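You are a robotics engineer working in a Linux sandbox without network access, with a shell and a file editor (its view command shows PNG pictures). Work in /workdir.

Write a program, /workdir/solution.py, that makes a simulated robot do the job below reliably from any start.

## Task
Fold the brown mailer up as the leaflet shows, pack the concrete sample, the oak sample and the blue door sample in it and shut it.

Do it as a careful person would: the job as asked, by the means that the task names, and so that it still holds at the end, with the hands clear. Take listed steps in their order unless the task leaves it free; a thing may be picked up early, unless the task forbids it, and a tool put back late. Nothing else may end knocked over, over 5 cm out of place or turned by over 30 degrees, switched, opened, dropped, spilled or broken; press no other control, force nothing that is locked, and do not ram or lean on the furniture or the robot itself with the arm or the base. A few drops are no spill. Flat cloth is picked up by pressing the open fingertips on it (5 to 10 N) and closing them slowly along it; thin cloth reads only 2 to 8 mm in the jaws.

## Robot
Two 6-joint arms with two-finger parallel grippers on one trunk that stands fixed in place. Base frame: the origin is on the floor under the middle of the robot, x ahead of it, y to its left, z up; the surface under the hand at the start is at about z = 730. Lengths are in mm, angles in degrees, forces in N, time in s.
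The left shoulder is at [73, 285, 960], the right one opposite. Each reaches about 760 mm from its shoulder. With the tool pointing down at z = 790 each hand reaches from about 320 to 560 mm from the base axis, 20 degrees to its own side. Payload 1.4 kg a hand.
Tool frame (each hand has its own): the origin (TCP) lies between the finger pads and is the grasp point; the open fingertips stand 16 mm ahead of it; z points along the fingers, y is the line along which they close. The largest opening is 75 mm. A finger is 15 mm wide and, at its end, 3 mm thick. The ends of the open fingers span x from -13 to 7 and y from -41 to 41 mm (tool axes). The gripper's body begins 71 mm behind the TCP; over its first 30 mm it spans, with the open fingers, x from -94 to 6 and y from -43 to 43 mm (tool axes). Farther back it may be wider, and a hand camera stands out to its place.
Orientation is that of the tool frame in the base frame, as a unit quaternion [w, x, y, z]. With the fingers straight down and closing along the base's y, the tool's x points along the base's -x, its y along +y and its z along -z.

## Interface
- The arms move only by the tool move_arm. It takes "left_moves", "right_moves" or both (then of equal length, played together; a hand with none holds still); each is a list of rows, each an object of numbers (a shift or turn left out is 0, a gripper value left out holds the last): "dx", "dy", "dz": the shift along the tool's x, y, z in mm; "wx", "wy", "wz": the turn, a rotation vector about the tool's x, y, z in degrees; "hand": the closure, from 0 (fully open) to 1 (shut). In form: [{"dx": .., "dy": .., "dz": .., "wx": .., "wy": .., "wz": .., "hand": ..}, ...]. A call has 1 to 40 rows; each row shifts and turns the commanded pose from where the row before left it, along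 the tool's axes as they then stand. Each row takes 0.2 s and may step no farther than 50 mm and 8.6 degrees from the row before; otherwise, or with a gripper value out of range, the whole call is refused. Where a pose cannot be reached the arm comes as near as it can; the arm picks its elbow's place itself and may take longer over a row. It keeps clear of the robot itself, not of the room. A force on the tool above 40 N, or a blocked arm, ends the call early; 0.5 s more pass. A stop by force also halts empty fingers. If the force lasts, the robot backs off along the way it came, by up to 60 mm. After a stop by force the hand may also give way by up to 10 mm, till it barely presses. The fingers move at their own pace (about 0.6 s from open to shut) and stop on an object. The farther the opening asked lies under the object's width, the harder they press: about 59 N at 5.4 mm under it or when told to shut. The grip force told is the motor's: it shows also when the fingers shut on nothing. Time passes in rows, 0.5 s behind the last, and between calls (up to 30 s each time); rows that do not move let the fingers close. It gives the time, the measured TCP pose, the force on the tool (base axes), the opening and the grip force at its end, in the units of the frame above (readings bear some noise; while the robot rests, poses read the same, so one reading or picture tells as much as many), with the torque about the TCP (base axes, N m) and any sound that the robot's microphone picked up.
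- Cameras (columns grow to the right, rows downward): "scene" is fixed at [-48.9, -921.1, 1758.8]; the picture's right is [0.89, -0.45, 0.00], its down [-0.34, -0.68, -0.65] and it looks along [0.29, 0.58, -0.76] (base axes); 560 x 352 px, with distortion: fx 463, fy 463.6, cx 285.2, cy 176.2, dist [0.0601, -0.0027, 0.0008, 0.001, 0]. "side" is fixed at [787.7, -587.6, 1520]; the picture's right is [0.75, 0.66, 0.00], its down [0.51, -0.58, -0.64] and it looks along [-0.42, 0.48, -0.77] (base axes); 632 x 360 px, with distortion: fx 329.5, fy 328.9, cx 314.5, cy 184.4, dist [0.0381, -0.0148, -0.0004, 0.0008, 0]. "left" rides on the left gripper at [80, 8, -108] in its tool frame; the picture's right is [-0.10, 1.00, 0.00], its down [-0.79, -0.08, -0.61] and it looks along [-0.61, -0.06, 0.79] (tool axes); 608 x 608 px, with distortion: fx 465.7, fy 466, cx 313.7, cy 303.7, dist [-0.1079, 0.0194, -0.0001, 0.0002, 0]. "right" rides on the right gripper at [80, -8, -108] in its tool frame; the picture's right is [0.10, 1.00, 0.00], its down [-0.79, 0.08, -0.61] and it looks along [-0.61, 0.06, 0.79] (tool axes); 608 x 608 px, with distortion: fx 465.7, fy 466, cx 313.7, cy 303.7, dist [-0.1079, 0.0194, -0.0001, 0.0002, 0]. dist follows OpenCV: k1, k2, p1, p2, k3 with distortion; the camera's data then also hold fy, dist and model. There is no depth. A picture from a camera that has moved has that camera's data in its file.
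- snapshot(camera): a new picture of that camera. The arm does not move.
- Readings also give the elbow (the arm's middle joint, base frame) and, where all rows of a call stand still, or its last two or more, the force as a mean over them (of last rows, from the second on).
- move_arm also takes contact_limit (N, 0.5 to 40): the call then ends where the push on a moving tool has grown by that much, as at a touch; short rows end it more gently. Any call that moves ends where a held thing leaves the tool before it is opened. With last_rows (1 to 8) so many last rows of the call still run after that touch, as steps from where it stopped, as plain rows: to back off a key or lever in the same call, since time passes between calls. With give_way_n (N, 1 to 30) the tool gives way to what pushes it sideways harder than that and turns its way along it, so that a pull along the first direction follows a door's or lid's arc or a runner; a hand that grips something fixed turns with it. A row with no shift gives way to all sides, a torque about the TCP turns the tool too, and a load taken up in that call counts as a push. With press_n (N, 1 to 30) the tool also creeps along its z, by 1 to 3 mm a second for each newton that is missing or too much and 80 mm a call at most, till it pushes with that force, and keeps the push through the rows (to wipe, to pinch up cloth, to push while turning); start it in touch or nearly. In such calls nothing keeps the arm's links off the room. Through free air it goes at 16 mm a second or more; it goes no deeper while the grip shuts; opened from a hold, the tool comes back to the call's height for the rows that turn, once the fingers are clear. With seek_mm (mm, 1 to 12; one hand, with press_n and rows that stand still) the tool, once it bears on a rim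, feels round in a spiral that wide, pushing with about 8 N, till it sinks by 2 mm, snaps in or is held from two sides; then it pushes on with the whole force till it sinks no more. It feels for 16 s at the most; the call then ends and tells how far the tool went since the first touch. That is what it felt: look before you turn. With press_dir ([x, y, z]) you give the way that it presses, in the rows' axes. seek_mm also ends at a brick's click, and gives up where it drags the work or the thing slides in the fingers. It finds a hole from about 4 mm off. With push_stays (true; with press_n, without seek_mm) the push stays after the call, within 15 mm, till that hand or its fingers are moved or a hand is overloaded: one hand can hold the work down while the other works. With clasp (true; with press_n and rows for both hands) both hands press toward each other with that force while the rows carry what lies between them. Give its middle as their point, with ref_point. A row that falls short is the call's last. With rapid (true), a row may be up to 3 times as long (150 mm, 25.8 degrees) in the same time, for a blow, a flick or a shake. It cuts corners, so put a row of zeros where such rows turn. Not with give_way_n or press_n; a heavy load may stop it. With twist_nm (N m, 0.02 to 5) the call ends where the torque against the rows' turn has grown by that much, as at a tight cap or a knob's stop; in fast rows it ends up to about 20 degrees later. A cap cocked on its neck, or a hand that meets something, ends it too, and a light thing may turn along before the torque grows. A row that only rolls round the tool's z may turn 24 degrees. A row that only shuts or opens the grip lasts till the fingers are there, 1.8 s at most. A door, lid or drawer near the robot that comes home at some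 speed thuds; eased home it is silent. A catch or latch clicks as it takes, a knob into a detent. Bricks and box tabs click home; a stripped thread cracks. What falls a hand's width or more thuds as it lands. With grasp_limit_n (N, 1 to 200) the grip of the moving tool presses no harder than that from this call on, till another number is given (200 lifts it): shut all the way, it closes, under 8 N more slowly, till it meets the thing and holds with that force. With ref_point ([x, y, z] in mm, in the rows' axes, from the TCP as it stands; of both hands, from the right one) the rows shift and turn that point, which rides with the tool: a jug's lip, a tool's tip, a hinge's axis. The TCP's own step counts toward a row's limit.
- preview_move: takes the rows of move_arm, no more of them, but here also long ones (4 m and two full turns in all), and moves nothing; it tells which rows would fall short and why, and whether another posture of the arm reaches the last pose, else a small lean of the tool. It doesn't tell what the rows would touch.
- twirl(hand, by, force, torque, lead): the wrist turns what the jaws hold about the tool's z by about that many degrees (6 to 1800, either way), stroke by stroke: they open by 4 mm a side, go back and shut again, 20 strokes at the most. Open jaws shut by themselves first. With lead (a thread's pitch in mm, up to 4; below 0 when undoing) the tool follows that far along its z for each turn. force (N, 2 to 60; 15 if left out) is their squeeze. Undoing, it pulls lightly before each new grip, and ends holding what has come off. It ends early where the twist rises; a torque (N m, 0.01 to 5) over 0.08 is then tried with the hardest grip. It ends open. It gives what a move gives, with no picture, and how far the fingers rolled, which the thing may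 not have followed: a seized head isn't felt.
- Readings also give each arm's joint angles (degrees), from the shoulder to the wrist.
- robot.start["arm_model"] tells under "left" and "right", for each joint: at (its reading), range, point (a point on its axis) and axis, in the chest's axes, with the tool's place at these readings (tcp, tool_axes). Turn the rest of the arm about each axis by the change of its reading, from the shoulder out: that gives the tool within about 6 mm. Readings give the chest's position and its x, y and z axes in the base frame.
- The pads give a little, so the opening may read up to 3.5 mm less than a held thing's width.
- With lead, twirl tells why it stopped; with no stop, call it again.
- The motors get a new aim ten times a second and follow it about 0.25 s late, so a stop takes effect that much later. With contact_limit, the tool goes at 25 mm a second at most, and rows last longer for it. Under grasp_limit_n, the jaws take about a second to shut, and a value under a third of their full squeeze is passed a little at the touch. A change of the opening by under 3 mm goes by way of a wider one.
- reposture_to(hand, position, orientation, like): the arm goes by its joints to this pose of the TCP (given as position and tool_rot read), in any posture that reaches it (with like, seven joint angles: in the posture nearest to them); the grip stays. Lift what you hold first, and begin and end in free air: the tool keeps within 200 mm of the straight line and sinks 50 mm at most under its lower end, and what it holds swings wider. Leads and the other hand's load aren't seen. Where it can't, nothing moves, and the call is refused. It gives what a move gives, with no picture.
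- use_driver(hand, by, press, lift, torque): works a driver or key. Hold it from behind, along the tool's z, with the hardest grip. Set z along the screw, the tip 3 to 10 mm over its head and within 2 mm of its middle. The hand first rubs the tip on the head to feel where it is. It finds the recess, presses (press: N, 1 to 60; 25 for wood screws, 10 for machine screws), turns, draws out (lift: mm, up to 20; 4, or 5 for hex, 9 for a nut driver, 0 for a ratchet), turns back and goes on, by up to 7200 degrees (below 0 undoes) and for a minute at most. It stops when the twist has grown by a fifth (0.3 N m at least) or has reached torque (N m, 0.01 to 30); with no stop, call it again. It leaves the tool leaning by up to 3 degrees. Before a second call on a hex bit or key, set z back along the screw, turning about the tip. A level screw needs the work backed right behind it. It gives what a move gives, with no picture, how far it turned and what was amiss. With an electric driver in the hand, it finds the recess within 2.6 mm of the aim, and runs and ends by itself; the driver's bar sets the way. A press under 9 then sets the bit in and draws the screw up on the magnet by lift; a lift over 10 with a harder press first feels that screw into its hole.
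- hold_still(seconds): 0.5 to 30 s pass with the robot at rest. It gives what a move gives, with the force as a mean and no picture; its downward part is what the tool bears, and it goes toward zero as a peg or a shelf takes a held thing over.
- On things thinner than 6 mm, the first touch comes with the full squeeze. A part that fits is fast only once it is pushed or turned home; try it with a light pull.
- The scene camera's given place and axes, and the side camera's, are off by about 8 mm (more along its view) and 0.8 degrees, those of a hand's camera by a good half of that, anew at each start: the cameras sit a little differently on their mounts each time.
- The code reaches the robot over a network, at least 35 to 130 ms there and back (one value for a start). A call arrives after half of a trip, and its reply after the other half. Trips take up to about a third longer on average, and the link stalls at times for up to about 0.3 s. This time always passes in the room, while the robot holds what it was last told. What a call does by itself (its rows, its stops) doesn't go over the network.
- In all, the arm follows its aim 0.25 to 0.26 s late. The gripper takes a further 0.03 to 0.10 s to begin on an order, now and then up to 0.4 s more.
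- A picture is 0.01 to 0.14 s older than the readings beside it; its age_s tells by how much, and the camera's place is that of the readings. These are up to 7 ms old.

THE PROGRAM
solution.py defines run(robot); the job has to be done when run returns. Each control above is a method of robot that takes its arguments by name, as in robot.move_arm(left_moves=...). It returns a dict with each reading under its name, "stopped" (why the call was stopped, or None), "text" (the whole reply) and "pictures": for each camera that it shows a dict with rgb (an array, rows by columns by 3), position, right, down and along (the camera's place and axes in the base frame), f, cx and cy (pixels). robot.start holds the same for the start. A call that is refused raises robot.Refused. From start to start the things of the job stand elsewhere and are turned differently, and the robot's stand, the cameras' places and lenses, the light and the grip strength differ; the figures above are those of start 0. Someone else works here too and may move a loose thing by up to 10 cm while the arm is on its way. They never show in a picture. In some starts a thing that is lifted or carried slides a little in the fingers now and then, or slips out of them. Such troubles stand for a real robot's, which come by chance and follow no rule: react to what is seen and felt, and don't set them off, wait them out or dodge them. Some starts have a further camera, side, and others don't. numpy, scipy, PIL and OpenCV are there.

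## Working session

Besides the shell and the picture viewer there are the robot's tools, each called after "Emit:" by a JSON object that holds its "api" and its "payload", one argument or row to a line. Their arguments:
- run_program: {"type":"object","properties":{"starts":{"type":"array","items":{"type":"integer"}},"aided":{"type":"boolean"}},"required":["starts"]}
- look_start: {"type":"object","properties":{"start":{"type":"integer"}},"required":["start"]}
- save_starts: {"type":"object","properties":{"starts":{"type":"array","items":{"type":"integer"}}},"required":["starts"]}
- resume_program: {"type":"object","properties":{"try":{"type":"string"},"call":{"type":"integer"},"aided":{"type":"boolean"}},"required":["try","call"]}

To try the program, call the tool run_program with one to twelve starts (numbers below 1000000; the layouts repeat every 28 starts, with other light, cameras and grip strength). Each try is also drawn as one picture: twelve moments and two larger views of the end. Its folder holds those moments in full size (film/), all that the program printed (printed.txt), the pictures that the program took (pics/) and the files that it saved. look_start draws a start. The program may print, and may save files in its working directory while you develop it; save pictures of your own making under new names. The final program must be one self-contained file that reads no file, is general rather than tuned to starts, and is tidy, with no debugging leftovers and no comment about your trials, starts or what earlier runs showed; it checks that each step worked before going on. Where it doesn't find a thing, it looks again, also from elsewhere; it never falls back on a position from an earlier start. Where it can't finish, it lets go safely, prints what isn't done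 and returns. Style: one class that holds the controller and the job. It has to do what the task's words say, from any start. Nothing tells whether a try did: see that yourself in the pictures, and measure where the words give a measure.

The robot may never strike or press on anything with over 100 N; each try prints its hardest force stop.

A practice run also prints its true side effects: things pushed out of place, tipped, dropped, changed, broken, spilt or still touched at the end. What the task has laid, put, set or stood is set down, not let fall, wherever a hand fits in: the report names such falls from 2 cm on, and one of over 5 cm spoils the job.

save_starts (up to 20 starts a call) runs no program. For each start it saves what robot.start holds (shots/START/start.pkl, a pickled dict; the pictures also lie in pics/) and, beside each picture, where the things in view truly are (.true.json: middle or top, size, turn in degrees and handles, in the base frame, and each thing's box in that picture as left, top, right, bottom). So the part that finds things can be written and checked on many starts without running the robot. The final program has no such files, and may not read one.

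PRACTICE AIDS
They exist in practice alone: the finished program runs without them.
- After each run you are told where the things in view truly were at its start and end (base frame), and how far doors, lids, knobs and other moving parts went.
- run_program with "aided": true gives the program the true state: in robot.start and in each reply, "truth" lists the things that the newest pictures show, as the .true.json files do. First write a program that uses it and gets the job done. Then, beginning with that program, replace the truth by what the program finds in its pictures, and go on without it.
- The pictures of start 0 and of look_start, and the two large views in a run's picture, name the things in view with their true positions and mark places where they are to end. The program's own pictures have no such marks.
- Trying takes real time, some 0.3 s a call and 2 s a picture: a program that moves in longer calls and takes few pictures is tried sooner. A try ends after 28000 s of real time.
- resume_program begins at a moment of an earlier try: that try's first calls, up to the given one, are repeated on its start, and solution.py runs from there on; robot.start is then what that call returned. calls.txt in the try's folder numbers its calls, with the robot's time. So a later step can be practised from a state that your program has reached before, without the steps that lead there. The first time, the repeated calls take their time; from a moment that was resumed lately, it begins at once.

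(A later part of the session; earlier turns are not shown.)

```bash
cd /workdir/dev; ls -la; wc -l *.py; cat core.py
```

```text
total 264
drwxr-xr-x 3 agent agent  4096 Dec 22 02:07 .
drwxr-xr-x 7 agent agent  4096 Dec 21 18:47 ..
-rw-r--r-- 1 agent agent  1989 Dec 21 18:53 base.py
-rw-r--r-- 1 agent agent   614 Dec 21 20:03 build.py
-rw-r--r-- 1 agent agent  1178 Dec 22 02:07 c.py
-rw-r--r-- 1 agent agent   671 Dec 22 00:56 c2.py
-rw-r--r-- 1 agent agent   690 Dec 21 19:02 cal1.py
-rw-r--r-- 1 agent agent  2577 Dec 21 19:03 cal2.py
-rw-r--r-- 1 agent agent  3420 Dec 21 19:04 cal3.py
-rw-r--r-- 1 agent agent  7921 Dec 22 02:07 core.py
-rw-r--r-- 1 agent agent  9670 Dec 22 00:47 ctl.py
-rw-r--r-- 1 agent agent  5682 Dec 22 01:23 devx.py
-rw-r--r-- 1 agent agent  2268 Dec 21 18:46 e1.py
-rw-r--r-- 1 agent agent  1827 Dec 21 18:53 e2.py
-rw-r--r-- 1 agent agent    64 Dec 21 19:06 e3.py
-rw-r--r-- 1 agent agent  1082 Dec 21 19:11 e4.py
-rw-r--r-- 1 agent agent  1077 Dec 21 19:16 e5.py
-rw-r--r-- 1 agent agent  1375 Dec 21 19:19 e6.py
-rw-r--r-- 1 agent agent  1443 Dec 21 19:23 e7.py
-rw-r--r-- 1 agent agent   908 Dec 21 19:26 e8.py
-rw-r--r-- 1 agent agent   675 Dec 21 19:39 e9.py
-rw-r--r-- 1 agent agent  4001 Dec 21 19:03 flat.py
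-rw-r--r-- 1 agent agent 11864 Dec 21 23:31 geo.py
-rw-r--r-- 1 agent agent 29862 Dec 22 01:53 job.py
-rw-r--r-- 1 agent agent 29862 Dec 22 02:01 job_v1.py
-rw-r--r-- 1 agent agent   433 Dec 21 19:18 k1.py
-rw-r--r-- 1 agent agent   836 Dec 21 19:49 k2.py
-rw-r--r-- 1 agent agent  1933 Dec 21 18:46 kin.py
-rw-r--r-- 1 agent agent  1083 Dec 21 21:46 lay.py
-rw-r--r-- 1 agent agent  5362 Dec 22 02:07 model.py
-rw-r--r-- 1 agent agent   732 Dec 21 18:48 mont.py
-rw-r--r-- 1 agent agent   511 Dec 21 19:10 o1.py
-rw-r--r-- 1 agent agent   277 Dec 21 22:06 off.py
drwxr-xr-x 2 agent agent  4096 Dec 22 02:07 old
-rw-r--r-- 1 agent agent   799 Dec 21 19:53 p1.py
-rw-r--r-- 1 agent agent   329 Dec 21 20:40 p2.py
-rw-r--r-- 1 agent agent   667 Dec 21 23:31 p3.py
-rw-r--r-- 1 agent agent   554 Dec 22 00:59 p4.py
-rw-r--r-- 1 agent agent 12816 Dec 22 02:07 see.py
-rw-r--r-- 1 agent agent  2303 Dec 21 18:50 vis.py
-rw-r--r-- 1 agent agent  1023 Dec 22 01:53 x.py
-rw-r--r-- 1 agent agent  1102 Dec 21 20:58 x_front.py
    33 base.py
    10 build.py
    17 c.py
    10 c2.py
    16 cal1.py
    44 cal2.py
    55 cal3.py
   198 core.py
   183 ctl.py
   105 devx.py
    35 e1.py
    31 e2.py
     4 e3.py
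    18 e4.py
    18 e5.py
    22 e6.py
    24 e7.py
    15 e8.py
    13 e9.py
    57 flat.py
   168 geo.py
   557 job.py
   557 job_v1.py
    12 k1.py
    17 k2.py
    40 kin.py
    20 lay.py
   120 model.py
    15 mont.py
     8 o1.py
     4 off.py
     9 p1.py
     6 p2.py
     9 p3.py
     6 p4.py
   270 see.py
    35 vis.py
    16 x.py
    18 x_front.py
  2795 total
import re

import cv2
import numpy as np
from scipy.ndimage import map_coordinates
from scipy.spatial.distance import cdist
from scipy.spatial.transform import Rotation

HANDS = ("left", "right")
JOINTS = [0, 1, 3, 4, 5, 6]
TABLE = 730.0
CARD = 3.0
TIP = np.array([0.0, 0.0, 16.0])
EX, EY, EZ = np.eye(3)


def unit(v):
    v = np.asarray(v, float)
    return v / np.linalg.norm(v)


def rot(axis, degrees):
    x, y, z = axis
    k = np.array([[0, -z, y], [z, 0, -x], [-y, x, 0]])
    a = np.radians(degrees)
    return np.eye(3) + np.sin(a) * k + (1 - np.cos(a)) * (k @ k)


def from_rotvec(v):
    angle = np.linalg.norm(v)
    return rot(np.asarray(v) / angle, angle) if angle > 1e-12 else np.eye(3)


def to_rotvec(m):
    v = np.array([m[2, 1] - m[1, 2], m[0, 2] - m[2, 0], m[1, 0] - m[0, 1]]) / 2
    s, c = np.linalg.norm(v), (np.trace(m) - 1) / 2
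    if c < -0.9:
        return np.degrees(Rotation.from_matrix(m).as_rotvec())
    return np.degrees(v * (np.arctan2(s, c) / s if s > 1e-12 else 1.0))


def from_quat(q):
    return Rotation.from_quat([q[1], q[2], q[3], q[0]]).as_matrix()


def nearest_rotation(m):
    u, _, v = np.linalg.svd(m)
    return u @ v


def tool_axes(z, x):
    """The tool orientation whose fingers point along z, with the camera's side toward x."""
    z = unit(z)
    x = unit(np.asarray(x, float) - z * np.dot(x, z))
    return np.column_stack([x, np.cross(z, x), z])


def leaning(toward_x, toward_y, camera):
    """Fingers down, their ends leaning by these angles, with the camera's side at this bearing."""
    z = unit([np.tan(np.radians(toward_x)), np.tan(np.radians(toward_y)), -1])
    side = rot(EZ, camera) @ EX
    return tool_axes(z, side - (z - EZ) * (z @ side) / (1 - z[2]))


def wrap(degrees):
    return (degrees + 180) % 360 - 180


def cross(a, b):
    return np.stack([a[..., 1] * b[..., 2] - a[..., 2] * b[..., 1],
                     a[..., 2] * b[..., 0] - a[..., 0] * b[..., 2],
                     a[..., 0] * b[..., 1] - a[..., 1] * b[..., 0]], -1)


# Errors of an arm: joint zeros (6), camera turn and shift (3, 3), base turn and shift (3, 3),
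# joint give per N m of weight (6).
ERROR_MEAN = np.r_[np.zeros(18), 0, 0.035, 0.015, 0.3, 0.45, 0.1]
ERROR_SPREAD = np.r_[0.6, 0.8, 0.7, 2.0, 2.0, 3.0, [0.4] * 3, [3.5] * 3, 0.5, 1.0, 0.1, [15.0] * 3,
                     0.001, 0.015, 0.02, 0.15, 0.25, 0.1]
PLAY = np.array([0, 0, 0, 0.11, 0.1, 0.05])
SOFTNESS = 1 / np.array([5.0, 5.3, 6.0, 0.32, 0.23, 0.19])
LINK_KG = np.array([1.3, 0.9, 0.45, 0.4, 0.65])


def make_arm(model, chest):
    axes = np.array(model["axis"])[JOINTS]
    return dict(at=np.array(model["at"])[JOINTS], range=np.array(model["range"])[JOINTS],
                point=np.array(model["point"])[JOINTS] + chest,
                axis=axes / np.linalg.norm(axes, axis=1)[:, None],
                tcp=np.array(model["tcp"]) + chest,
                tool=nearest_rotation(np.array(model["tool_axes"]).T), error=ERROR_MEAN.copy())


def forward(arm, q):
    """TCP, tool axes, joint points and joint axes as the motors would read them."""
    turn, shift = np.eye(3), np.zeros(3)
    points, axes = np.empty((6, 3)), np.empty((6, 3))
    for k in range(6):
        points[k], axes[k] = turn @ arm["point"][k] + shift, turn @ arm["axis"][k]
        turn = turn @ rot(arm["axis"][k], q[k] - arm["at"][k])
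        shift = points[k] - turn @ arm["point"][k]
    return turn @ arm["tcp"] + shift, turn @ arm["tool"], points, axes


def weight_torque(tcp, tool, points, axes):
    centres = np.vstack([(points[1:4] + points[2:5]) / 2, points[5], tcp + tool @ [-40, 0, -95]])
    torque = np.zeros(6)
    for k, (kg, centre) in enumerate(zip(LINK_KG, centres)):
        arm, axis = centre - points[:k + 2], axes[:k + 2]
        torque[:k + 2] -= 9.81e-3 * kg * (axis[:, 0] * arm[:, 1] - axis[:, 1] * arm[:, 0])
    return torque


def true_forward(arm, q, error=None):
    """As forward, but where the arm really is."""
    e = arm["error"] if error is None else error
    torque = weight_torque(*forward(arm, q))
    tcp, tool, points, axes = forward(arm, q + e[:6] + e[18:24] * torque + PLAY * np.tanh(torque / 0.03))
    turn = from_rotvec(e[12:15])
    shift = arm["point"][0] + e[15:18] - turn @ arm["point"][0]
    return turn @ tcp + shift, turn @ tool, points @ turn.T + shift, axes @ turn.T


# Balls that cover a hand: their middles in the tool's axes, from the shut fingertips, and their radii.
HAND_BALLS = np.array([[1, 0, -6, 6], [-7, 0, -22, 14], [-17, 0, -45, 23], [-55, 0, -70, 25],
                       [-18, 22, -93, 28], [-18, -22, -93, 28], [-70, 22, -93, 28], [-70, -22, -93, 28],
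                       [-44, 0, -135, 33], [-44, 0, -182, 38], [15, 0, -132, 14], [45, 0, -132, 14],
                       [86, 0, -131, 26]], float)


def arm_balls(arm, q):
    """Balls (x, y, z, radius) that cover the hand, the forearm and the upper arm."""
    tcp, tool, points, _ = true_forward(arm, q)
    steps = np.linspace(0, 1, 5)[:, None]
    fore = np.vstack([points[2] + (points[3] - points[2]) * steps, points[4]])
    upper = np.vstack([points[0], points[1] + (points[2] - points[1]) * steps[:4]])
    return (np.c_[(HAND_BALLS[:, :3] + TIP) @ tool.T + tcp, HAND_BALLS[:, 3]],
            np.c_[fore, np.full(len(fore), 42)], np.c_[upper, np.full(len(upper), 42)])


def gaps(balls, others):
    """How far each ball stays from the nearest of the others."""
    return (cdist(balls[:, :3], others[:, :3]) - others[:, 3]).min(1) - balls[:, 3]


def inverse(arm, tcp, tool, seed, model=true_forward, steps=40):
    """Joint readings that bring the tool to a pose, and what is left over in mm."""
    q = np.array(seed, float)
    low, high = arm["range"][:, 0] + 1.5, arm["range"][:, 1] - 1.5
    for _ in range(steps):
        at, axes_now, points, axes = model(arm, q)
        miss = np.r_[tcp - at, 120 * np.radians(to_rotvec(tool @ axes_now.T))]
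        if np.linalg.norm(miss) < 0.05:
            break
        jac = np.vstack([cross(axes, at - points).T, 120 * axes.T])
        pull = jac.T @ miss
        jac[:, ((q <= low) & (pull < 0)) | ((q >= high) & (pull > 0))] = 0
        step = np.degrees(np.linalg.solve(jac.T @ jac + 30 * np.eye(6), jac.T @ miss))
        if np.abs(step).max() < 0.002:
            break
        q = np.clip(q + step * min(1, 25 / np.abs(step).max()), low, high)
    return q, np.linalg.norm(miss)


def make_camera(picture):
    return dict(rgb=picture.get("rgb"), at=np.array(picture["position"], float),
                axes=nearest_rotation(np.column_stack([picture["right"], picture["down"], picture["along"]])),
                f=np.array([picture["f"], picture.get("fy", picture["f"])]),
                c=np.array([picture["cx"], picture["cy"]]),
                dist=np.array(picture.get("dist", np.zeros(5)), float))


def project(cam, points):
    local = (np.asarray(points, float) - cam["at"]) @ cam["axes"]
    depth = np.maximum(local[..., 2], 1e-3)
    x, y = local[..., 0] / depth, local[..., 1] / depth
    k1, k2, p1, p2, k3 = cam["dist"]
    r2 = np.minimum(x * x + y * y, 1.8)
    gain = 1 + r2 * (k1 + r2 * (k2 + r2 * k3))
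    return np.stack([x * gain + 2 * p1 * x * y + p2 * (r2 + 2 * x * x),
                     y * gain + p1 * (r2 + 2 * y * y) + 2 * p2 * x * y], -1) * cam["f"] + cam["c"]


def rays(cam, pixels):
    k = np.array([[cam["f"][0], 0, cam["c"][0]], [0, cam["f"][1], cam["c"][1]], [0, 0, 1]])
    flat = cv2.undistortPoints(np.asarray(pixels, float).reshape(-1, 1, 2), k, cam["dist"]).reshape(-1, 2)
    return np.c_[flat, np.ones(len(flat))] @ cam["axes"].T


def on_level(cam, pixels, z):
    ray = rays(cam, pixels)
    return cam["at"] + ray * ((z - cam["at"][2]) / ray[:, 2])[:, None]


def moved(cam, x, about=None):
    turn = from_rotvec(x[:3])
    about = cam["at"] if about is None else about
    return dict(cam, axes=turn @ cam["axes"], at=about + turn @ (cam["at"] - about) + x[3:6])
```

```bash
cd /workdir/dev; cat model.py; cat see.py
```

```text
# The blank, in its own frame: x from the floor's middle toward the lid, y to the left, z up from the table.
# Each panel: parent, a point on its crease, the crease's axis, and its outline while flat.
HINGE_Z = CARD / 2


def blank_panels():
    def both(half):
        return half + [(x, -y) for x, y in reversed(half)]

    panels = {
        "floor": (None, (0, 0), None, both([(-61.5, 103.4), (61.5, 103.4)])),
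        "front": ("floor", (-61.5, 0), EY, both([(-123.3, 1), (-126.5, 7.8), (-134.2, 11), (-134.2, 100),
                                                 (-61.5, 100)])),
        "back": ("floor", (61.5, 0), -EY, both([(61.5, 100), (134.3, 100)])),
        "lid": ("back", (134.3, 0), -EY, both([(134.3, 92.5), (254, 92.5)])),
        "tuck": ("lid", (254, 0), -EY, both([(254, 87.2), (296, 87.2), (308, 84), (316.5, 75.5), (319.7, 64)])),
    }
    ear = [(64.5, 100), (64.5, 152.4), (68.2, 156.4), (116.8, 156.4), (129.8, 131.9), (131.8, 100)]
    for side, s in (("left", 1), ("right", -1)):
        for name, parent, y, outline in (
                ("front ear", "front", 100, [(-x, y) for x, y in reversed(ear)]),
                ("back ear", "back", 100, ear),
                ("outer", "floor", 103.4, [(-62.6, 103.4), (-62.6, 176.2), (62.6, 176.2), (62.6, 103.4)]),
                ("top", side + " outer", 176.3, [(-58.6, 176.3), (-58.4, 183.3), (58.4, 183.3), (58.6, 176.3)]),
                ("inner", side + " top", 183.3, [(-58.4, 183.3), (-55.7, 252.9), (55.7, 252.9), (58.4, 183.3)]),
                ("wing", "lid", 92.5, [(136.5, 92.5), (137, 100.4), (148.8, 122.9), (165, 139.9), (186.5, 155.4),
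                                       (224.3, 155.4), (246, 92.5)])):
            panels[side + " " + name] = (parent, (0, s * y), s * EX, [(x, s * y) for x, y in outline][::s])
    return {name: dict(parent=parent, point=np.array([*point, HINGE_Z]), axis=axis, outline=np.array(outline, float))
            for name, (parent, point, axis, outline) in panels.items()}


PANELS = blank_panels()


def panel_frames(angles):
    """Turn and shift of each panel, in the blank's frame, for these crease angles."""
    frames = {}
    for name, panel in PANELS.items():
        if panel["parent"] is None:
            frames[name] = np.eye(3), np.zeros(3)
        else:
            turn, shift = frames[panel["parent"]]
            fold = turn @ rot(panel["axis"], angles.get(name, 0.0))
            frames[name] = fold, turn @ panel["point"] + shift - fold @ panel["point"]
    return frames


def box_frame(pose):
    return rot(EZ, pose[2]), np.array([pose[0], pose[1], TABLE])


def placed(points, pose, folds):
    """Points given for each panel of the flat blank, in the base frame."""
    turn, shift = box_frame(pose)
    return np.concatenate([points[name] @ r.T + t for name, (r, t) in panel_frames(folds).items()]) @ turn.T + shift


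def depth_in(outline, point):
    return cv2.pointPolygonTest(outline.astype(np.float32), (float(point[0]), float(point[1])), True)


def on_blank(point, margin=0.0):
    return any(depth_in(panel["outline"], point) > -margin for panel in PANELS.values())


def sides(outline):
    return zip(outline, np.roll(outline, -1, 0))


def rim_points(outline, step):
    return np.array([[*(a + (b - a) * u), HINGE_Z] for a, b in sides(outline)
                     for u in np.linspace(0, 1, int(np.linalg.norm(b - a) / step) + 1, endpoint=False)])


def cover_points(outline, step=11.0):
    low, high = outline.min(0) + step, outline.max(0)
    within = [(x, y, HINGE_Z) for x in np.arange(low[0], high[0], step) for y in np.arange(low[1], high[1], step)
              if depth_in(outline, (x, y)) > step / 2]
    return np.array([*rim_points(outline, step), *within])


def edge_points(outline, step=4.0):
    """Points along a panel's edges, each with one a little farther on and one on the panel's inner face."""
    points = []
    for a, b in sides(outline):
        length = np.linalg.norm(b - a)
        along = np.array([*(b - a) / length, 0])
        for u in np.linspace(2.5, length - 2.5, int(length / step) if length >= 9 else 0):
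            point = np.array([*a, HINGE_Z]) + u * along
            on_tab = abs(point[1]) > 250 and 18 < abs(point[0]) < 47
            if not on_tab:
                points.append([point, point + along, point + HINGE_Z * EZ])
    return np.array(points)


def flat_rim():
    """Points on the flat blank's outline, with their outward normals."""
    edges = np.concatenate(list(EDGES.values()))
    normals = cross(EZ, edges[:, 1] - edges[:, 0])
    free = [not on_blank(point, 1.5) for point in edges[:, 0] + 5 * normals]
    return edges[free, 2], normals[free]


COVER = {name: cover_points(panel["outline"]) for name, panel in PANELS.items()}
OUTLINES = {name: rim_points(panel["outline"], 40) for name, panel in PANELS.items()}
OUTLINE_ENDS = np.cumsum([len(points) for points in OUTLINES.values()])[:-1]
EDGES = {name: edge_points(panel["outline"]) for name, panel in PANELS.items()}
RIM, RIM_NORMALS = flat_rim()
SAMPLE = np.array([[x, y, z] for z in (16, 0) for x, y in ((37.5, 24), (-37.5, 24), (-37.5, -24), (37.5, -24))])
SAMPLE_COLOURS = {"concrete": "grey", "oak": "card", "blue": "blue"}


def sample_corners(pose, grown=(0, 0)):
    turn, shift = box_frame(pose)
    return (SAMPLE + np.sign(SAMPLE) * [*grown, 0]) @ turn.T + shift


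# ---- seeing
def ramp(value, zero, one):
    return np.clip((value - zero) / (one - zero), 0, 1)


def read_colours(cam):
    """Add to a picture how much each pixel looks like the green mat, like card, like grey and like blue."""
    rgb = cv2.GaussianBlur(cam["rgb"].astype(np.float32), (0, 0), 0.7)
    level = np.log(rgb + 8)
    red, blue = level[..., 0] - level[..., 1], level[..., 2] - level[..., 1]
    green = (red < -0.06) & (blue < -0.05) & (rgb[..., 1] > 35)
    usual = [np.median(v[green]) for v in (red, blue, rgb[..., 1])] if green.sum() > 2000 else (-0.11, -0.24, 90)
    red, blue, light = red - usual[0], blue - usual[1], rgb[..., 1] / usual[2]
    mat = ramp(red + 0.6 * blue, 0.15, 0.10) * ramp(blue, 0.16, 0.10)
    card, deep = ramp(red - blue, 0.17, 0.25) * (1 - mat), ramp(blue - red, 0.24, 0.34)
    return dict(cam, mat=mat, card=card, blue=deep, grey=(1 - mat) * (1 - card) * (1 - deep) * ramp(light, 0.5, 0.7),
                redness=rgb[..., 0] - 0.75 * rgb[..., 1])


def paint(shape, polygons):
    mask = np.zeros(shape, np.uint8)
    for polygon in polygons:
        cv2.fillPoly(mask, [np.rint(np.clip(polygon, -3000, 3000) * 8).astype(np.int32)], 1, shift=3)
    return mask


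def grow(mask, radius):
    return cv2.dilate(mask, cv2.getStructuringElement(cv2.MORPH_ELLIPSE, (2 * radius + 1,) * 2))


def box_mask(cam, outlines):
    return paint(cam["mat"].shape, np.split(project(cam, outlines), OUTLINE_ENDS))


def sample_mask(cam, pose, grown=(0, 0)):
    corners = project(cam, sample_corners(pose, grown)).astype(np.float32)
    return paint(cam["mat"].shape, [cv2.convexHull(corners)[:, 0]])


# A map of the table: its cells' size and their middles in the base frame.
CELL = 5.0
MAP = np.stack(np.meshgrid(np.arange(-100, 1000, CELL), np.arange(-800, 650, CELL)), -1)


def cells(points):
    return (np.asarray(points)[..., :2] - MAP[0, 0]) / CELL


def at_cells(chart, points):
    column, row = np.moveaxis(cells(points), -1, 0)
    return map_coordinates(chart, [row, column], order=1)


def chart(cam, layer, z=TABLE):
    """A layer of a picture, laid on the map."""
    pixels = project(cam, np.dstack([MAP, np.full(MAP.shape[:2], z)])).astype(np.float32)
    return cv2.remap(layer.astype(np.float32), pixels[..., 0], pixels[..., 1], cv2.INTER_LINEAR)


def stencil(polygons, heading, radius):
    turn = rot(EZ, heading)[:2, :2]
    return paint((2 * radius + 1,) * 2, [polygon[:, :2] @ turn.T / CELL + radius for polygon in polygons])


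def match(layer, mask):
    return cv2.filter2D(layer, -1, mask / np.float32(mask.sum()), borderType=cv2.BORDER_CONSTANT)


def search_blank(cams, headings, bias):
    """The pose in which the flat blank covers the most card amid the most mat, and how well it does, up to 2."""
    layer = sum(chart(cam, cam["card"] - cam["mat"]) for cam in cams) / len(cams)
    found = []
    for heading in headings:
        inside = stencil(OUTLINES.values(), heading, 76)
        score = match(layer, inside) - match(layer, grow(inside, 7) - inside) + bias
        found.append((score.max(), *MAP.reshape(-1, 2)[score.argmax()], heading))
    best = max(found)
    return np.array(best[1:]), best[0]


def find_edges(cam, pixel, normal, reach):
    """Where the picture passes from card to mat along each normal, and whether it does."""
    offsets = np.arange(-reach - 4, reach + 4.01, 0.5)
    line = pixel[:, None] + normal[:, None] * offsets[None, :, None]
    card, mat, red = (map_coordinates(cam[layer], [line[..., 1], line[..., 0]], order=1, cval=np.nan)
                      for layer in ("card", "mat", "redness"))
    drop = red[:, 6:-10] - red[:, 10:-6]
    drop = np.where((card[:, :-16] > 0.5) & (mat[:, 16:] > 0.3) & np.isfinite(drop), drop, 0)
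    offsets = offsets[8:-8]
    best = np.argmax(drop * np.exp(-0.5 * (offsets / reach) ** 2), 1)
    rows = np.arange(len(best))
    found = (drop[rows, best] > 5) & (best > 0) & (best < len(offsets) - 1)
    best = np.clip(best, 1, len(offsets) - 2)
    before, peak, after = drop[rows, best - 1], drop[rows, best], drop[rows, best + 1]
    fine = np.clip(0.5 * (before - after) / np.minimum(before - 2 * peak + after, -1e-6), -0.5, 0.5)
    return pixel + normal * (offsets[best] + 0.5 * fine)[:, None], found


def edge_normals(cam, points, ahead):
    pixel = project(cam, points)
    along = project(cam, ahead) - pixel
    return pixel, along[:, ::-1] * [-1, 1] / np.maximum(np.linalg.norm(along, axis=1), 1e-9)[:, None]


def jacobian(function, x, step=0.01):
    value = function(x)
    return value, np.column_stack([(function(x + d) - value) / step for d in np.eye(len(x)) * step])


def robust_fit(miss, x, spread, scale):
    """Least squares that gives outliers little say and holds x near zero. Gives x and the information on it."""
    prior = np.diag((2 * scale / spread) ** 2)
    for _ in range(3):
        error, jac = jacobian(miss, x)
        weight = 1 / (1 + (error / scale) ** 2)
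        information = jac.T @ (jac * weight[:, None])
        x = x - np.linalg.solve(information + prior, jac.T @ (weight * error) + prior @ x)
    return x, information


def climb(score, x, steps, scales):
    """Raise a score by trying steps of falling size along each axis."""
    x, best = np.array(x, float), score(x)
    for scale in scales:
        for _ in range(12):
            start = best
            for step in np.diag(steps) * scale:
                for trial in (x + step, x - step):
                    value = score(trial)
                    if value > best:
                        x, best = trial, value
                        break
            if best == start:
                break
    return x, best


def place_camera(cam, pose, spread):
    """Fit a camera's place to the flat blank lying at a pose. Gives the camera, its information and the match."""
    turn, shift = box_frame(pose)
    near = -0.25 * (np.linalg.norm(MAP - pose[:2], axis=2) / 100) ** 2
    seems = search_blank([cam], pose[2] + np.arange(-8, 9, 2), near)[0]
    cam = moved(cam, np.r_[0, 0, pose[2] - seems[2], (pose - seems)[:2], 0], box_frame(seems)[1])
    points, outward = RIM @ turn.T + shift, RIM_NORMALS @ turn.T
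    x = np.zeros(6)
    for reach in (24, 16, 10, 6, 4, 3, 3):
        pixel, normal = edge_normals(moved(cam, x), points, points + cross(outward, EZ))
        normal *= np.sign(((project(moved(cam, x), points + outward) - pixel) * normal).sum(1))[:, None]
        target, found = find_edges(cam, pixel, normal, reach)
        if found.sum() < 20:
            return cam, None, 0

        def miss(x):
            return ((project(moved(cam, x), points[found]) - target[found]) * normal[found]).sum(1)

        x, information = robust_fit(miss, x, np.repeat(spread, 3), max(reach / 5, 0.5))
    return moved(cam, x), information, int((np.abs(miss(x)) < 1).sum())


def shrunk(cam, layer, about):
    """A camera with pixels about 2 mm wide at a point, and a layer of its picture in square mm."""
    size = np.linalg.norm(cam["at"] - about) / cam["f"][0]
    by = max(round(2.2 / size), 1)
    layer = cv2.resize(layer, None, fx=1 / by, fy=1 / by, interpolation=cv2.INTER_AREA) * np.float32(by * size) ** 2
    return dict(cam, mat=layer, f=cam["f"] / by, c=(cam["c"] + 0.5) / by - 0.5), layer.astype(np.float32)


def total(layer, mask):
    return cv2.mean(layer, mask)[0] * cv2.countNonZero(mask)


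def rough_box(cams, pose, folds, former):
    """Fit the box's outline to the card in the pictures. The creases in former may still be at those angles."""
    views = [shrunk(cam, cam["card"] - cam["mat"], box_frame(pose)[1]) for cam in cams]
    hoped = np.array([folds[name] for name in former])

    def score(x):
        outlines = placed(OUTLINES, x[:3], {**folds, **dict(zip(former, x[3:]))})
        return sum(total(layer, box_mask(cam, outlines)) for cam, layer in views) - 4 * np.abs(x[3:] - hoped).sum()

    steps = np.r_[2, 2, 0.7, np.full(len(former), 2)]
    seeds = [np.r_[pose, hoped + (list(former.values()) - hoped) * u] for u in ((0, 0.5, 1) if former else (0,))]
    x = max((climb(score, seed, steps, (12, 6, 3)) for seed in seeds), key=lambda result: result[1])[0]
    x = climb(score, x, steps, (2, 1))[0]
    return x[:3], {**folds, **dict(zip(former, x[3:]))}


def box_edges(cam, pose, folds, reach):
    """The box's edges that stand against the mat: which they are, their card face, and where and how they show."""
    edges = placed(EDGES, pose, folds)
    mask = box_mask(cam, placed(OUTLINES, pose, folds))
    pixel, normal = edge_normals(cam, edges[:, 0], edges[:, 1])
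    index, normal = np.tile(np.arange(len(edges)), 2), np.vstack([normal, -normal])
    across = ((project(cam, edges[:, 2]) - pixel)[index] * normal).sum(1)
    outside, inside = (map_coordinates(mask, (pixel[index] + normal * by).T[::-1], order=0) for by in (2, -2))
    keep = (outside == 0) & (inside == 1)
    target, found = find_edges(cam, (pixel[index] + normal * np.abs(across)[:, None])[keep], normal[keep], reach)
    return index[keep][found], np.sign(across)[keep][found, None], target[found], normal[keep][found]


def fine_box(cams, pose, folds, loose):
    """Fit the box's pose and all its creases to its edges. Gives them, and how many edge points agree."""
    names = list(folds)
    spread = np.r_[6, 6, 3, [5.0 if name in loose else 1.2 for name in names], np.repeat([c["doubt"] for c in cams], 3)]
    x = np.zeros(len(spread))

    def state(x):
        turns = x[3 + len(names):].reshape(-1, 3)
        return (pose + x[:3], {name: folds[name] + by for name, by in zip(names, x[3:])},
                [moved(cam, np.r_[turn, 0, 0, 0]) for cam, turn in zip(cams, turns)])

    def miss(x):
        *box, views = state(x)
        edges = placed(EDGES, *box)
        return np.concatenate([((project(cam, edges[i, 0] + face * (edges[i, 2] - edges[i, 0])) - target) * normal).sum(1)
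                               for cam, (i, face, target, normal) in zip(views, seen)])

    for reach in (7, 4, 3):
        *box, views = state(x)
        seen = [box_edges(cam, *box, reach) for cam in views]
        x = robust_fit(miss, x, spread, reach / 4)[0]
    return *state(x)[:2], int((np.abs(miss(x)) < 1.2).sum())


def misfit(cam, pose, folds, margin):
    """The shares of the box's area that lie on mat, and that card beside it has, in a picture."""
    mask = box_mask(cam, placed(OUTLINES, pose, folds))
    area = max(total(cam["card"], mask) + total(cam["mat"], mask), 500)
    wider = grow(mask, margin)
    return total(cam["mat"], 1 - grow(1 - mask, margin)) / area, total(cam["card"], grow(wider, 3 * margin) - wider) / area


def sample_layers(cam, colour, box):
    """How much each pixel speaks for a sample of a colour, and how much it looks like what lies round one."""
    ground = np.maximum(cam["mat"], cam["card"] * grow(box_mask(cam, placed(OUTLINES, *box)), 2))
    others = sum(cam[other] for other in ("card", "blue") if other != colour)
    return np.clip(np.maximum(cam[colour], 0.4 * cam["grey"]) * (1 - ground) - ground - others, -1, 1), ground


def fit_sample(cams, colour, box, pose):
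    """Fit a sample's outline to the pictures. Gives its pose and, up to 1, how well it shows in the best of them."""
    layers = [sample_layers(cam, colour, box) for cam in cams]
    pose = climb(lambda x: sum(total(own, sample_mask(cam, x)) for cam, (own, _) in zip(cams, layers)),
                 pose, np.array([1, 1, 1.5]), (8, 4, 2, 1, 0.5))[0]
    shows = []
    for cam, (own, ground) in zip(cams, layers):
        ring = sample_mask(cam, pose, (12, 12)) - sample_mask(cam, pose, (4, 4))
        whole = (np.abs(project(cam, sample_corners(pose)) / own.shape[::-1] - 0.5) < 0.5).all()
        shows.append(whole * max(cv2.mean(own, sample_mask(cam, pose))[0], 0) * cv2.mean(ground, ring)[0])
    return pose, max(shows)


def search_sample(cams, colour, box, allowed):
    """The likeliest places of a sample, the best first, each with how well it shows."""
    charts = [[chart(cam, layer, TABLE + 14) for layer in sample_layers(cam, colour, box)] for cam in cams]
    headings, scores = np.arange(0, 180, 15), []
    for heading in headings:
        inside = stencil([SAMPLE[:4]], heading, 16)
        ring = grow(inside, 5) - grow(inside, 2)
        scores.append(sum((np.maximum(match(own, inside), 0) * match(ground, ring)) ** 2 for own, ground in charts))
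    best, found = np.max(scores, 0) * allowed, []
    for _ in range(3):
        row, column = np.unravel_index(best.argmax(), best.shape)
        if best[row, column] < 0.04:
            break
        found.append(fit_sample(cams, colour, box, [*MAP[row, column], headings[np.argmax(scores, 0)[row, column]]]))
        best[np.linalg.norm(MAP - MAP[row, column], axis=2) < 50] = 0
    return sorted(found, key=lambda place: -place[1])
```

```bash
cd /workdir/dev; cat ctl.py
```

```text
class Setback(Exception):
    pass


class Controller:
    def __init__(self, robot):
        self.robot = robot
        self.now = dict(robot.start)
        chest = np.array(robot.start["chest position"])
        self.arms = {h: make_arm(robot.start["arm_model"][h], chest) for h in HANDS}
        self.command = {h: self.read_pose(h) for h in HANDS}
        self.aim = {h: self.joints(h) for h in HANDS}
        self.lean = {h: np.zeros(6) for h in HANDS}
        self.push = {h: np.zeros(3) for h in HANDS}
        self.sights = []
        self.poses = []
        self.box = None
        self.folds = {}

    # ---- readings
    def joints(self, hand):
        return np.array(self.now[hand + "_joint angles"])[JOINTS]

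    def read_pose(self, hand):
        return np.array(self.now[hand + "_position"], float), from_quat(self.now[hand + "_tool_rot"])

    def correction(self, hand, q, error=None):
        read, read_axes = forward(self.arms[hand], q)[:2]
        true, true_axes = true_forward(self.arms[hand], q, error)[:2]
        turn = true_axes @ read_axes.T
        return turn, true - turn @ read, read_axes

    def true_pose(self, hand):
        turn, shift, _ = self.correction(hand, self.joints(hand))
        tcp, tool = self.read_pose(hand)
        return turn @ tcp + shift, turn @ tool

    def true_camera(self, hand, q, cam, error=None):
        e = self.arms[hand]["error"] if error is None else error
        turn, shift, tool = self.correction(hand, q, e)
        return dict(cam, at=turn @ (cam["at"] + tool @ e[9:12]) + shift,
                    axes=turn @ from_rotvec(tool @ e[6:9]) @ cam["axes"])

    def picture(self, camera):
        return make_camera(self.robot.snapshot(camera=camera)["pictures"][camera])

    # ---- motion
    def play(self, paths, grips=None, carrying=False, **options):
        """Send one row for each joint posture in the paths."""
        count, first = max(len(path) for path in paths.values()), 0
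        while first < count:
            rows = {hand: [] for hand in paths}
            for i in range(first, min(first + 40, count)):
                for hand, path in paths.items():
                    self.aim[hand] = path[min(i, len(path) - 1)]
                    tcp, tool = forward(self.arms[hand], self.aim[hand])[:2]
                    last, last_tool = self.command[hand]
                    step = np.r_[last_tool.T @ (tcp - last), to_rotvec(last_tool.T @ tool)]
                    row = dict(zip(("dx", "dy", "dz", "wx", "wy", "wz"), map(float, step)))
                    if grips and grips.get(hand) is not None:
                        grip = np.atleast_1d(grips[hand])
                        row["hand"] = float(grip[min(i, len(grip) - 1)])
                    rows[hand].append(row)
                    self.command[hand] = tcp, tool
            reply = self.robot.move_arm(**{h + "_moves": r for h, r in rows.items()}, **options)
            self.now.update(reply)
            for l in reply["text"].split("\n"):
                if "click" in l or "sound" in l: print("HEARD", l)
            if "out of reach" in reply["text"]: print("SHORT", [l for l in reply["text"].split("\n") if "out of reach" in l])
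            stop = reply["stopped"] or ""
            if "left the tool" in stop and not carrying:
                print("LEFT", stop)
                first += int(re.search(r"row (\d+)", stop).group(1))
                for hand, path in paths.items():
                    self.aim[hand] = path[min(first, len(path)) - 1]
                    self.synchronise(hand)
            elif stop or "out of reach" in reply["text"]:
                for hand in paths:
                    self.aim[hand], self.lean[hand], self.push[hand] = self.joints(hand), np.zeros(6), np.zeros(3)
                    self.synchronise(hand)
                raise Setback(stop or "a pose was out of reach")
            else:
                first += 40

    def joint_path(self, hand, goal, start=None, step=40.0, turn=7.5):
        arm = self.arms[hand]
        start = self.aim[hand] if start is None else start
        poses = [forward(arm, start + (goal - start) * u)[:2] for u in np.linspace(0, 1, 9)]
        need = max(max(np.linalg.norm(a[0] - b[0]) / step, np.linalg.norm(to_rotvec(a[1].T @ b[1])) / turn)
                   for a, b in zip(poses, poses[1:]))
        return [start + (goal - start) * u for u in np.linspace(0, 1, int(8 * need) + 2)[1:]]

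    def solve(self, hand, tip, tool, seed=None):
        return inverse(self.arms[hand], tip - tool @ TIP, tool, self.aim[hand] if seed is None else seed)

    def tip_path(self, hand, way, step=30.0, turn=7.0):
        """Joint postures that carry the fingertips straight through these poses, pushing with these forces."""
        arm, q = self.arms[hand], self.aim[hand]
        rest = q - self.lean[hand]
        tcp, tool = true_forward(arm, rest)[:2]
        tip, push, path = tcp + tool @ TIP, self.push[hand], []
        for next_tip, next_tool, next_push in way:
            spin = to_rotvec(tool.T @ next_tool)
            count = int(max(np.linalg.norm(next_tip - tip) / step, np.linalg.norm(spin) / turn,
                            np.linalg.norm(next_push - push) / 4) * 0.999) + 1
            for u in np.arange(1, count + 1) / count:
                place = tip + (next_tip - tip) * u
                rest, miss = self.solve(hand, place, tool @ from_rotvec(spin * u), rest)
                if miss > 3:
                    print("MISS", hand, np.round(place), round(miss, 1), np.round(rest))
                points, axes = true_forward(arm, rest)[2:]
                torque = cross(axes, place - points) @ (push + (next_push - push) * u) / 1000
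                self.lean[hand] = torque * (SOFTNESS + arm["error"][18:24])
                path += self.joint_path(hand, rest + self.lean[hand], q, 48.0, 8.3)
                q = path[-1]
            tip, tool, push = next_tip, next_tool, next_push
        self.aim[hand], self.push[hand] = q, push
        return path

    def synchronise(self, hand):
        """Make the commanded pose known exactly, by a move to the pose of the last aim or to one a little higher."""
        arm = self.arms[hand]
        here, tool = self.command[hand] = forward(arm, self.aim[hand])[:2]
        x, y, z, w = Rotation.from_matrix(tool).as_quat()
        for tcp in (here, here + [0, 0, 8], here + [12, 0, 12], here - 25 * tool[:, 2]):
            q = inverse(arm, tcp, tool, self.aim[hand], forward)[0]
            try:
                self.now.update(self.robot.reposture_to(hand=hand, position=[float(v) for v in tcp],
                                                        orientation=[float(w), float(x), float(y), float(z)],
                                                        like=[float(v) for v in np.insert(q, 2, 0)]))
            except self.robot.Refused:
                continue
            self.aim[hand], self.command[hand] = q, (tcp, tool)
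            return

    # ---- calibration
    def sight(self, hand, reaches):
        cam, q = self.picture(hand), self.joints(hand)
        seen, information, match = place_camera(self.true_camera(hand, q, cam), self.box, reaches)
        if match < 40:
            return False
        turn, shift = box_frame(self.box)
        both = np.kron(np.eye(2), turn)
        tcp, _, points, axes = forward(self.arms[hand], q)
        jitter = 0.06 * np.vstack([axes.T, np.radians(cross(axes, cam["at"] - points)).T])
        noise = 0.8 * np.linalg.inv(information + 1e-4 * np.eye(6)) + jitter @ jitter.T
        self.sights.append(dict(hand=hand, q=q, cam=dict(at=cam["at"], axes=cam["axes"]), pose=len(self.poses) - 1,
                                at=turn.T @ (seen["at"] - shift), axes=turn.T @ seen["axes"], match=match,
                                whiten=np.linalg.inv(np.linalg.cholesky(both.T @ noise @ both))))
        return True

    def calibrate(self):
        """Fit both arms' errors and the blank's poses to all sights so far."""
        x = np.r_[self.arms["left"]["error"], self.arms["right"]["error"], np.ravel(self.poses)]
        mean = np.r_[ERROR_MEAN, ERROR_MEAN, np.ravel(self.poses)]
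        weight = 1 / np.r_[ERROR_SPREAD, ERROR_SPREAD, np.tile([50, 50, 20], len(self.poses))] ** 2
        for _ in range(2):
            normal, pull = np.diag(weight), weight * (x - mean)
            for i, hand in enumerate(HANDS):
                arm, used = self.arms[hand], np.arange(24) + 24 * i
                error, jac = jacobian(lambda e: (true_forward(arm, arm["at"], e)[0] - arm["tcp"]) / 4.0, x[used])
                normal[np.ix_(used, used)] += jac.T @ jac
                pull[used] += jac.T @ error
            for s in self.sights:
                used = np.r_[np.arange(24) + 24 * HANDS.index(s["hand"]), 48 + 3 * s["pose"] + np.arange(3)]

                def miss(y):
                    cam = self.true_camera(s["hand"], s["q"], s["cam"], y[:24])
                    turn, shift = box_frame(y[24:])
                    return s["whiten"] @ np.r_[to_rotvec(turn.T @ cam["axes"] @ s["axes"].T),
                                               turn.T @ (cam["at"] - shift) - s["at"]]

                error, jac = jacobian(miss, x[used])
                s["miss"] = np.linalg.norm(error)
                trust = min(1.0, 6 / s["miss"]) ** 2 if _ else 1.0
                normal[np.ix_(used, used)] += trust * jac.T @ jac
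                pull[used] += trust * jac.T @ error
            x = x - np.linalg.solve(normal, pull)
        self.arms["left"]["error"], self.arms["right"]["error"] = x[:24], x[24:48]
        self.poses = list(x[48:].reshape(-1, 3))
        self.box = self.poses[-1].copy()
```

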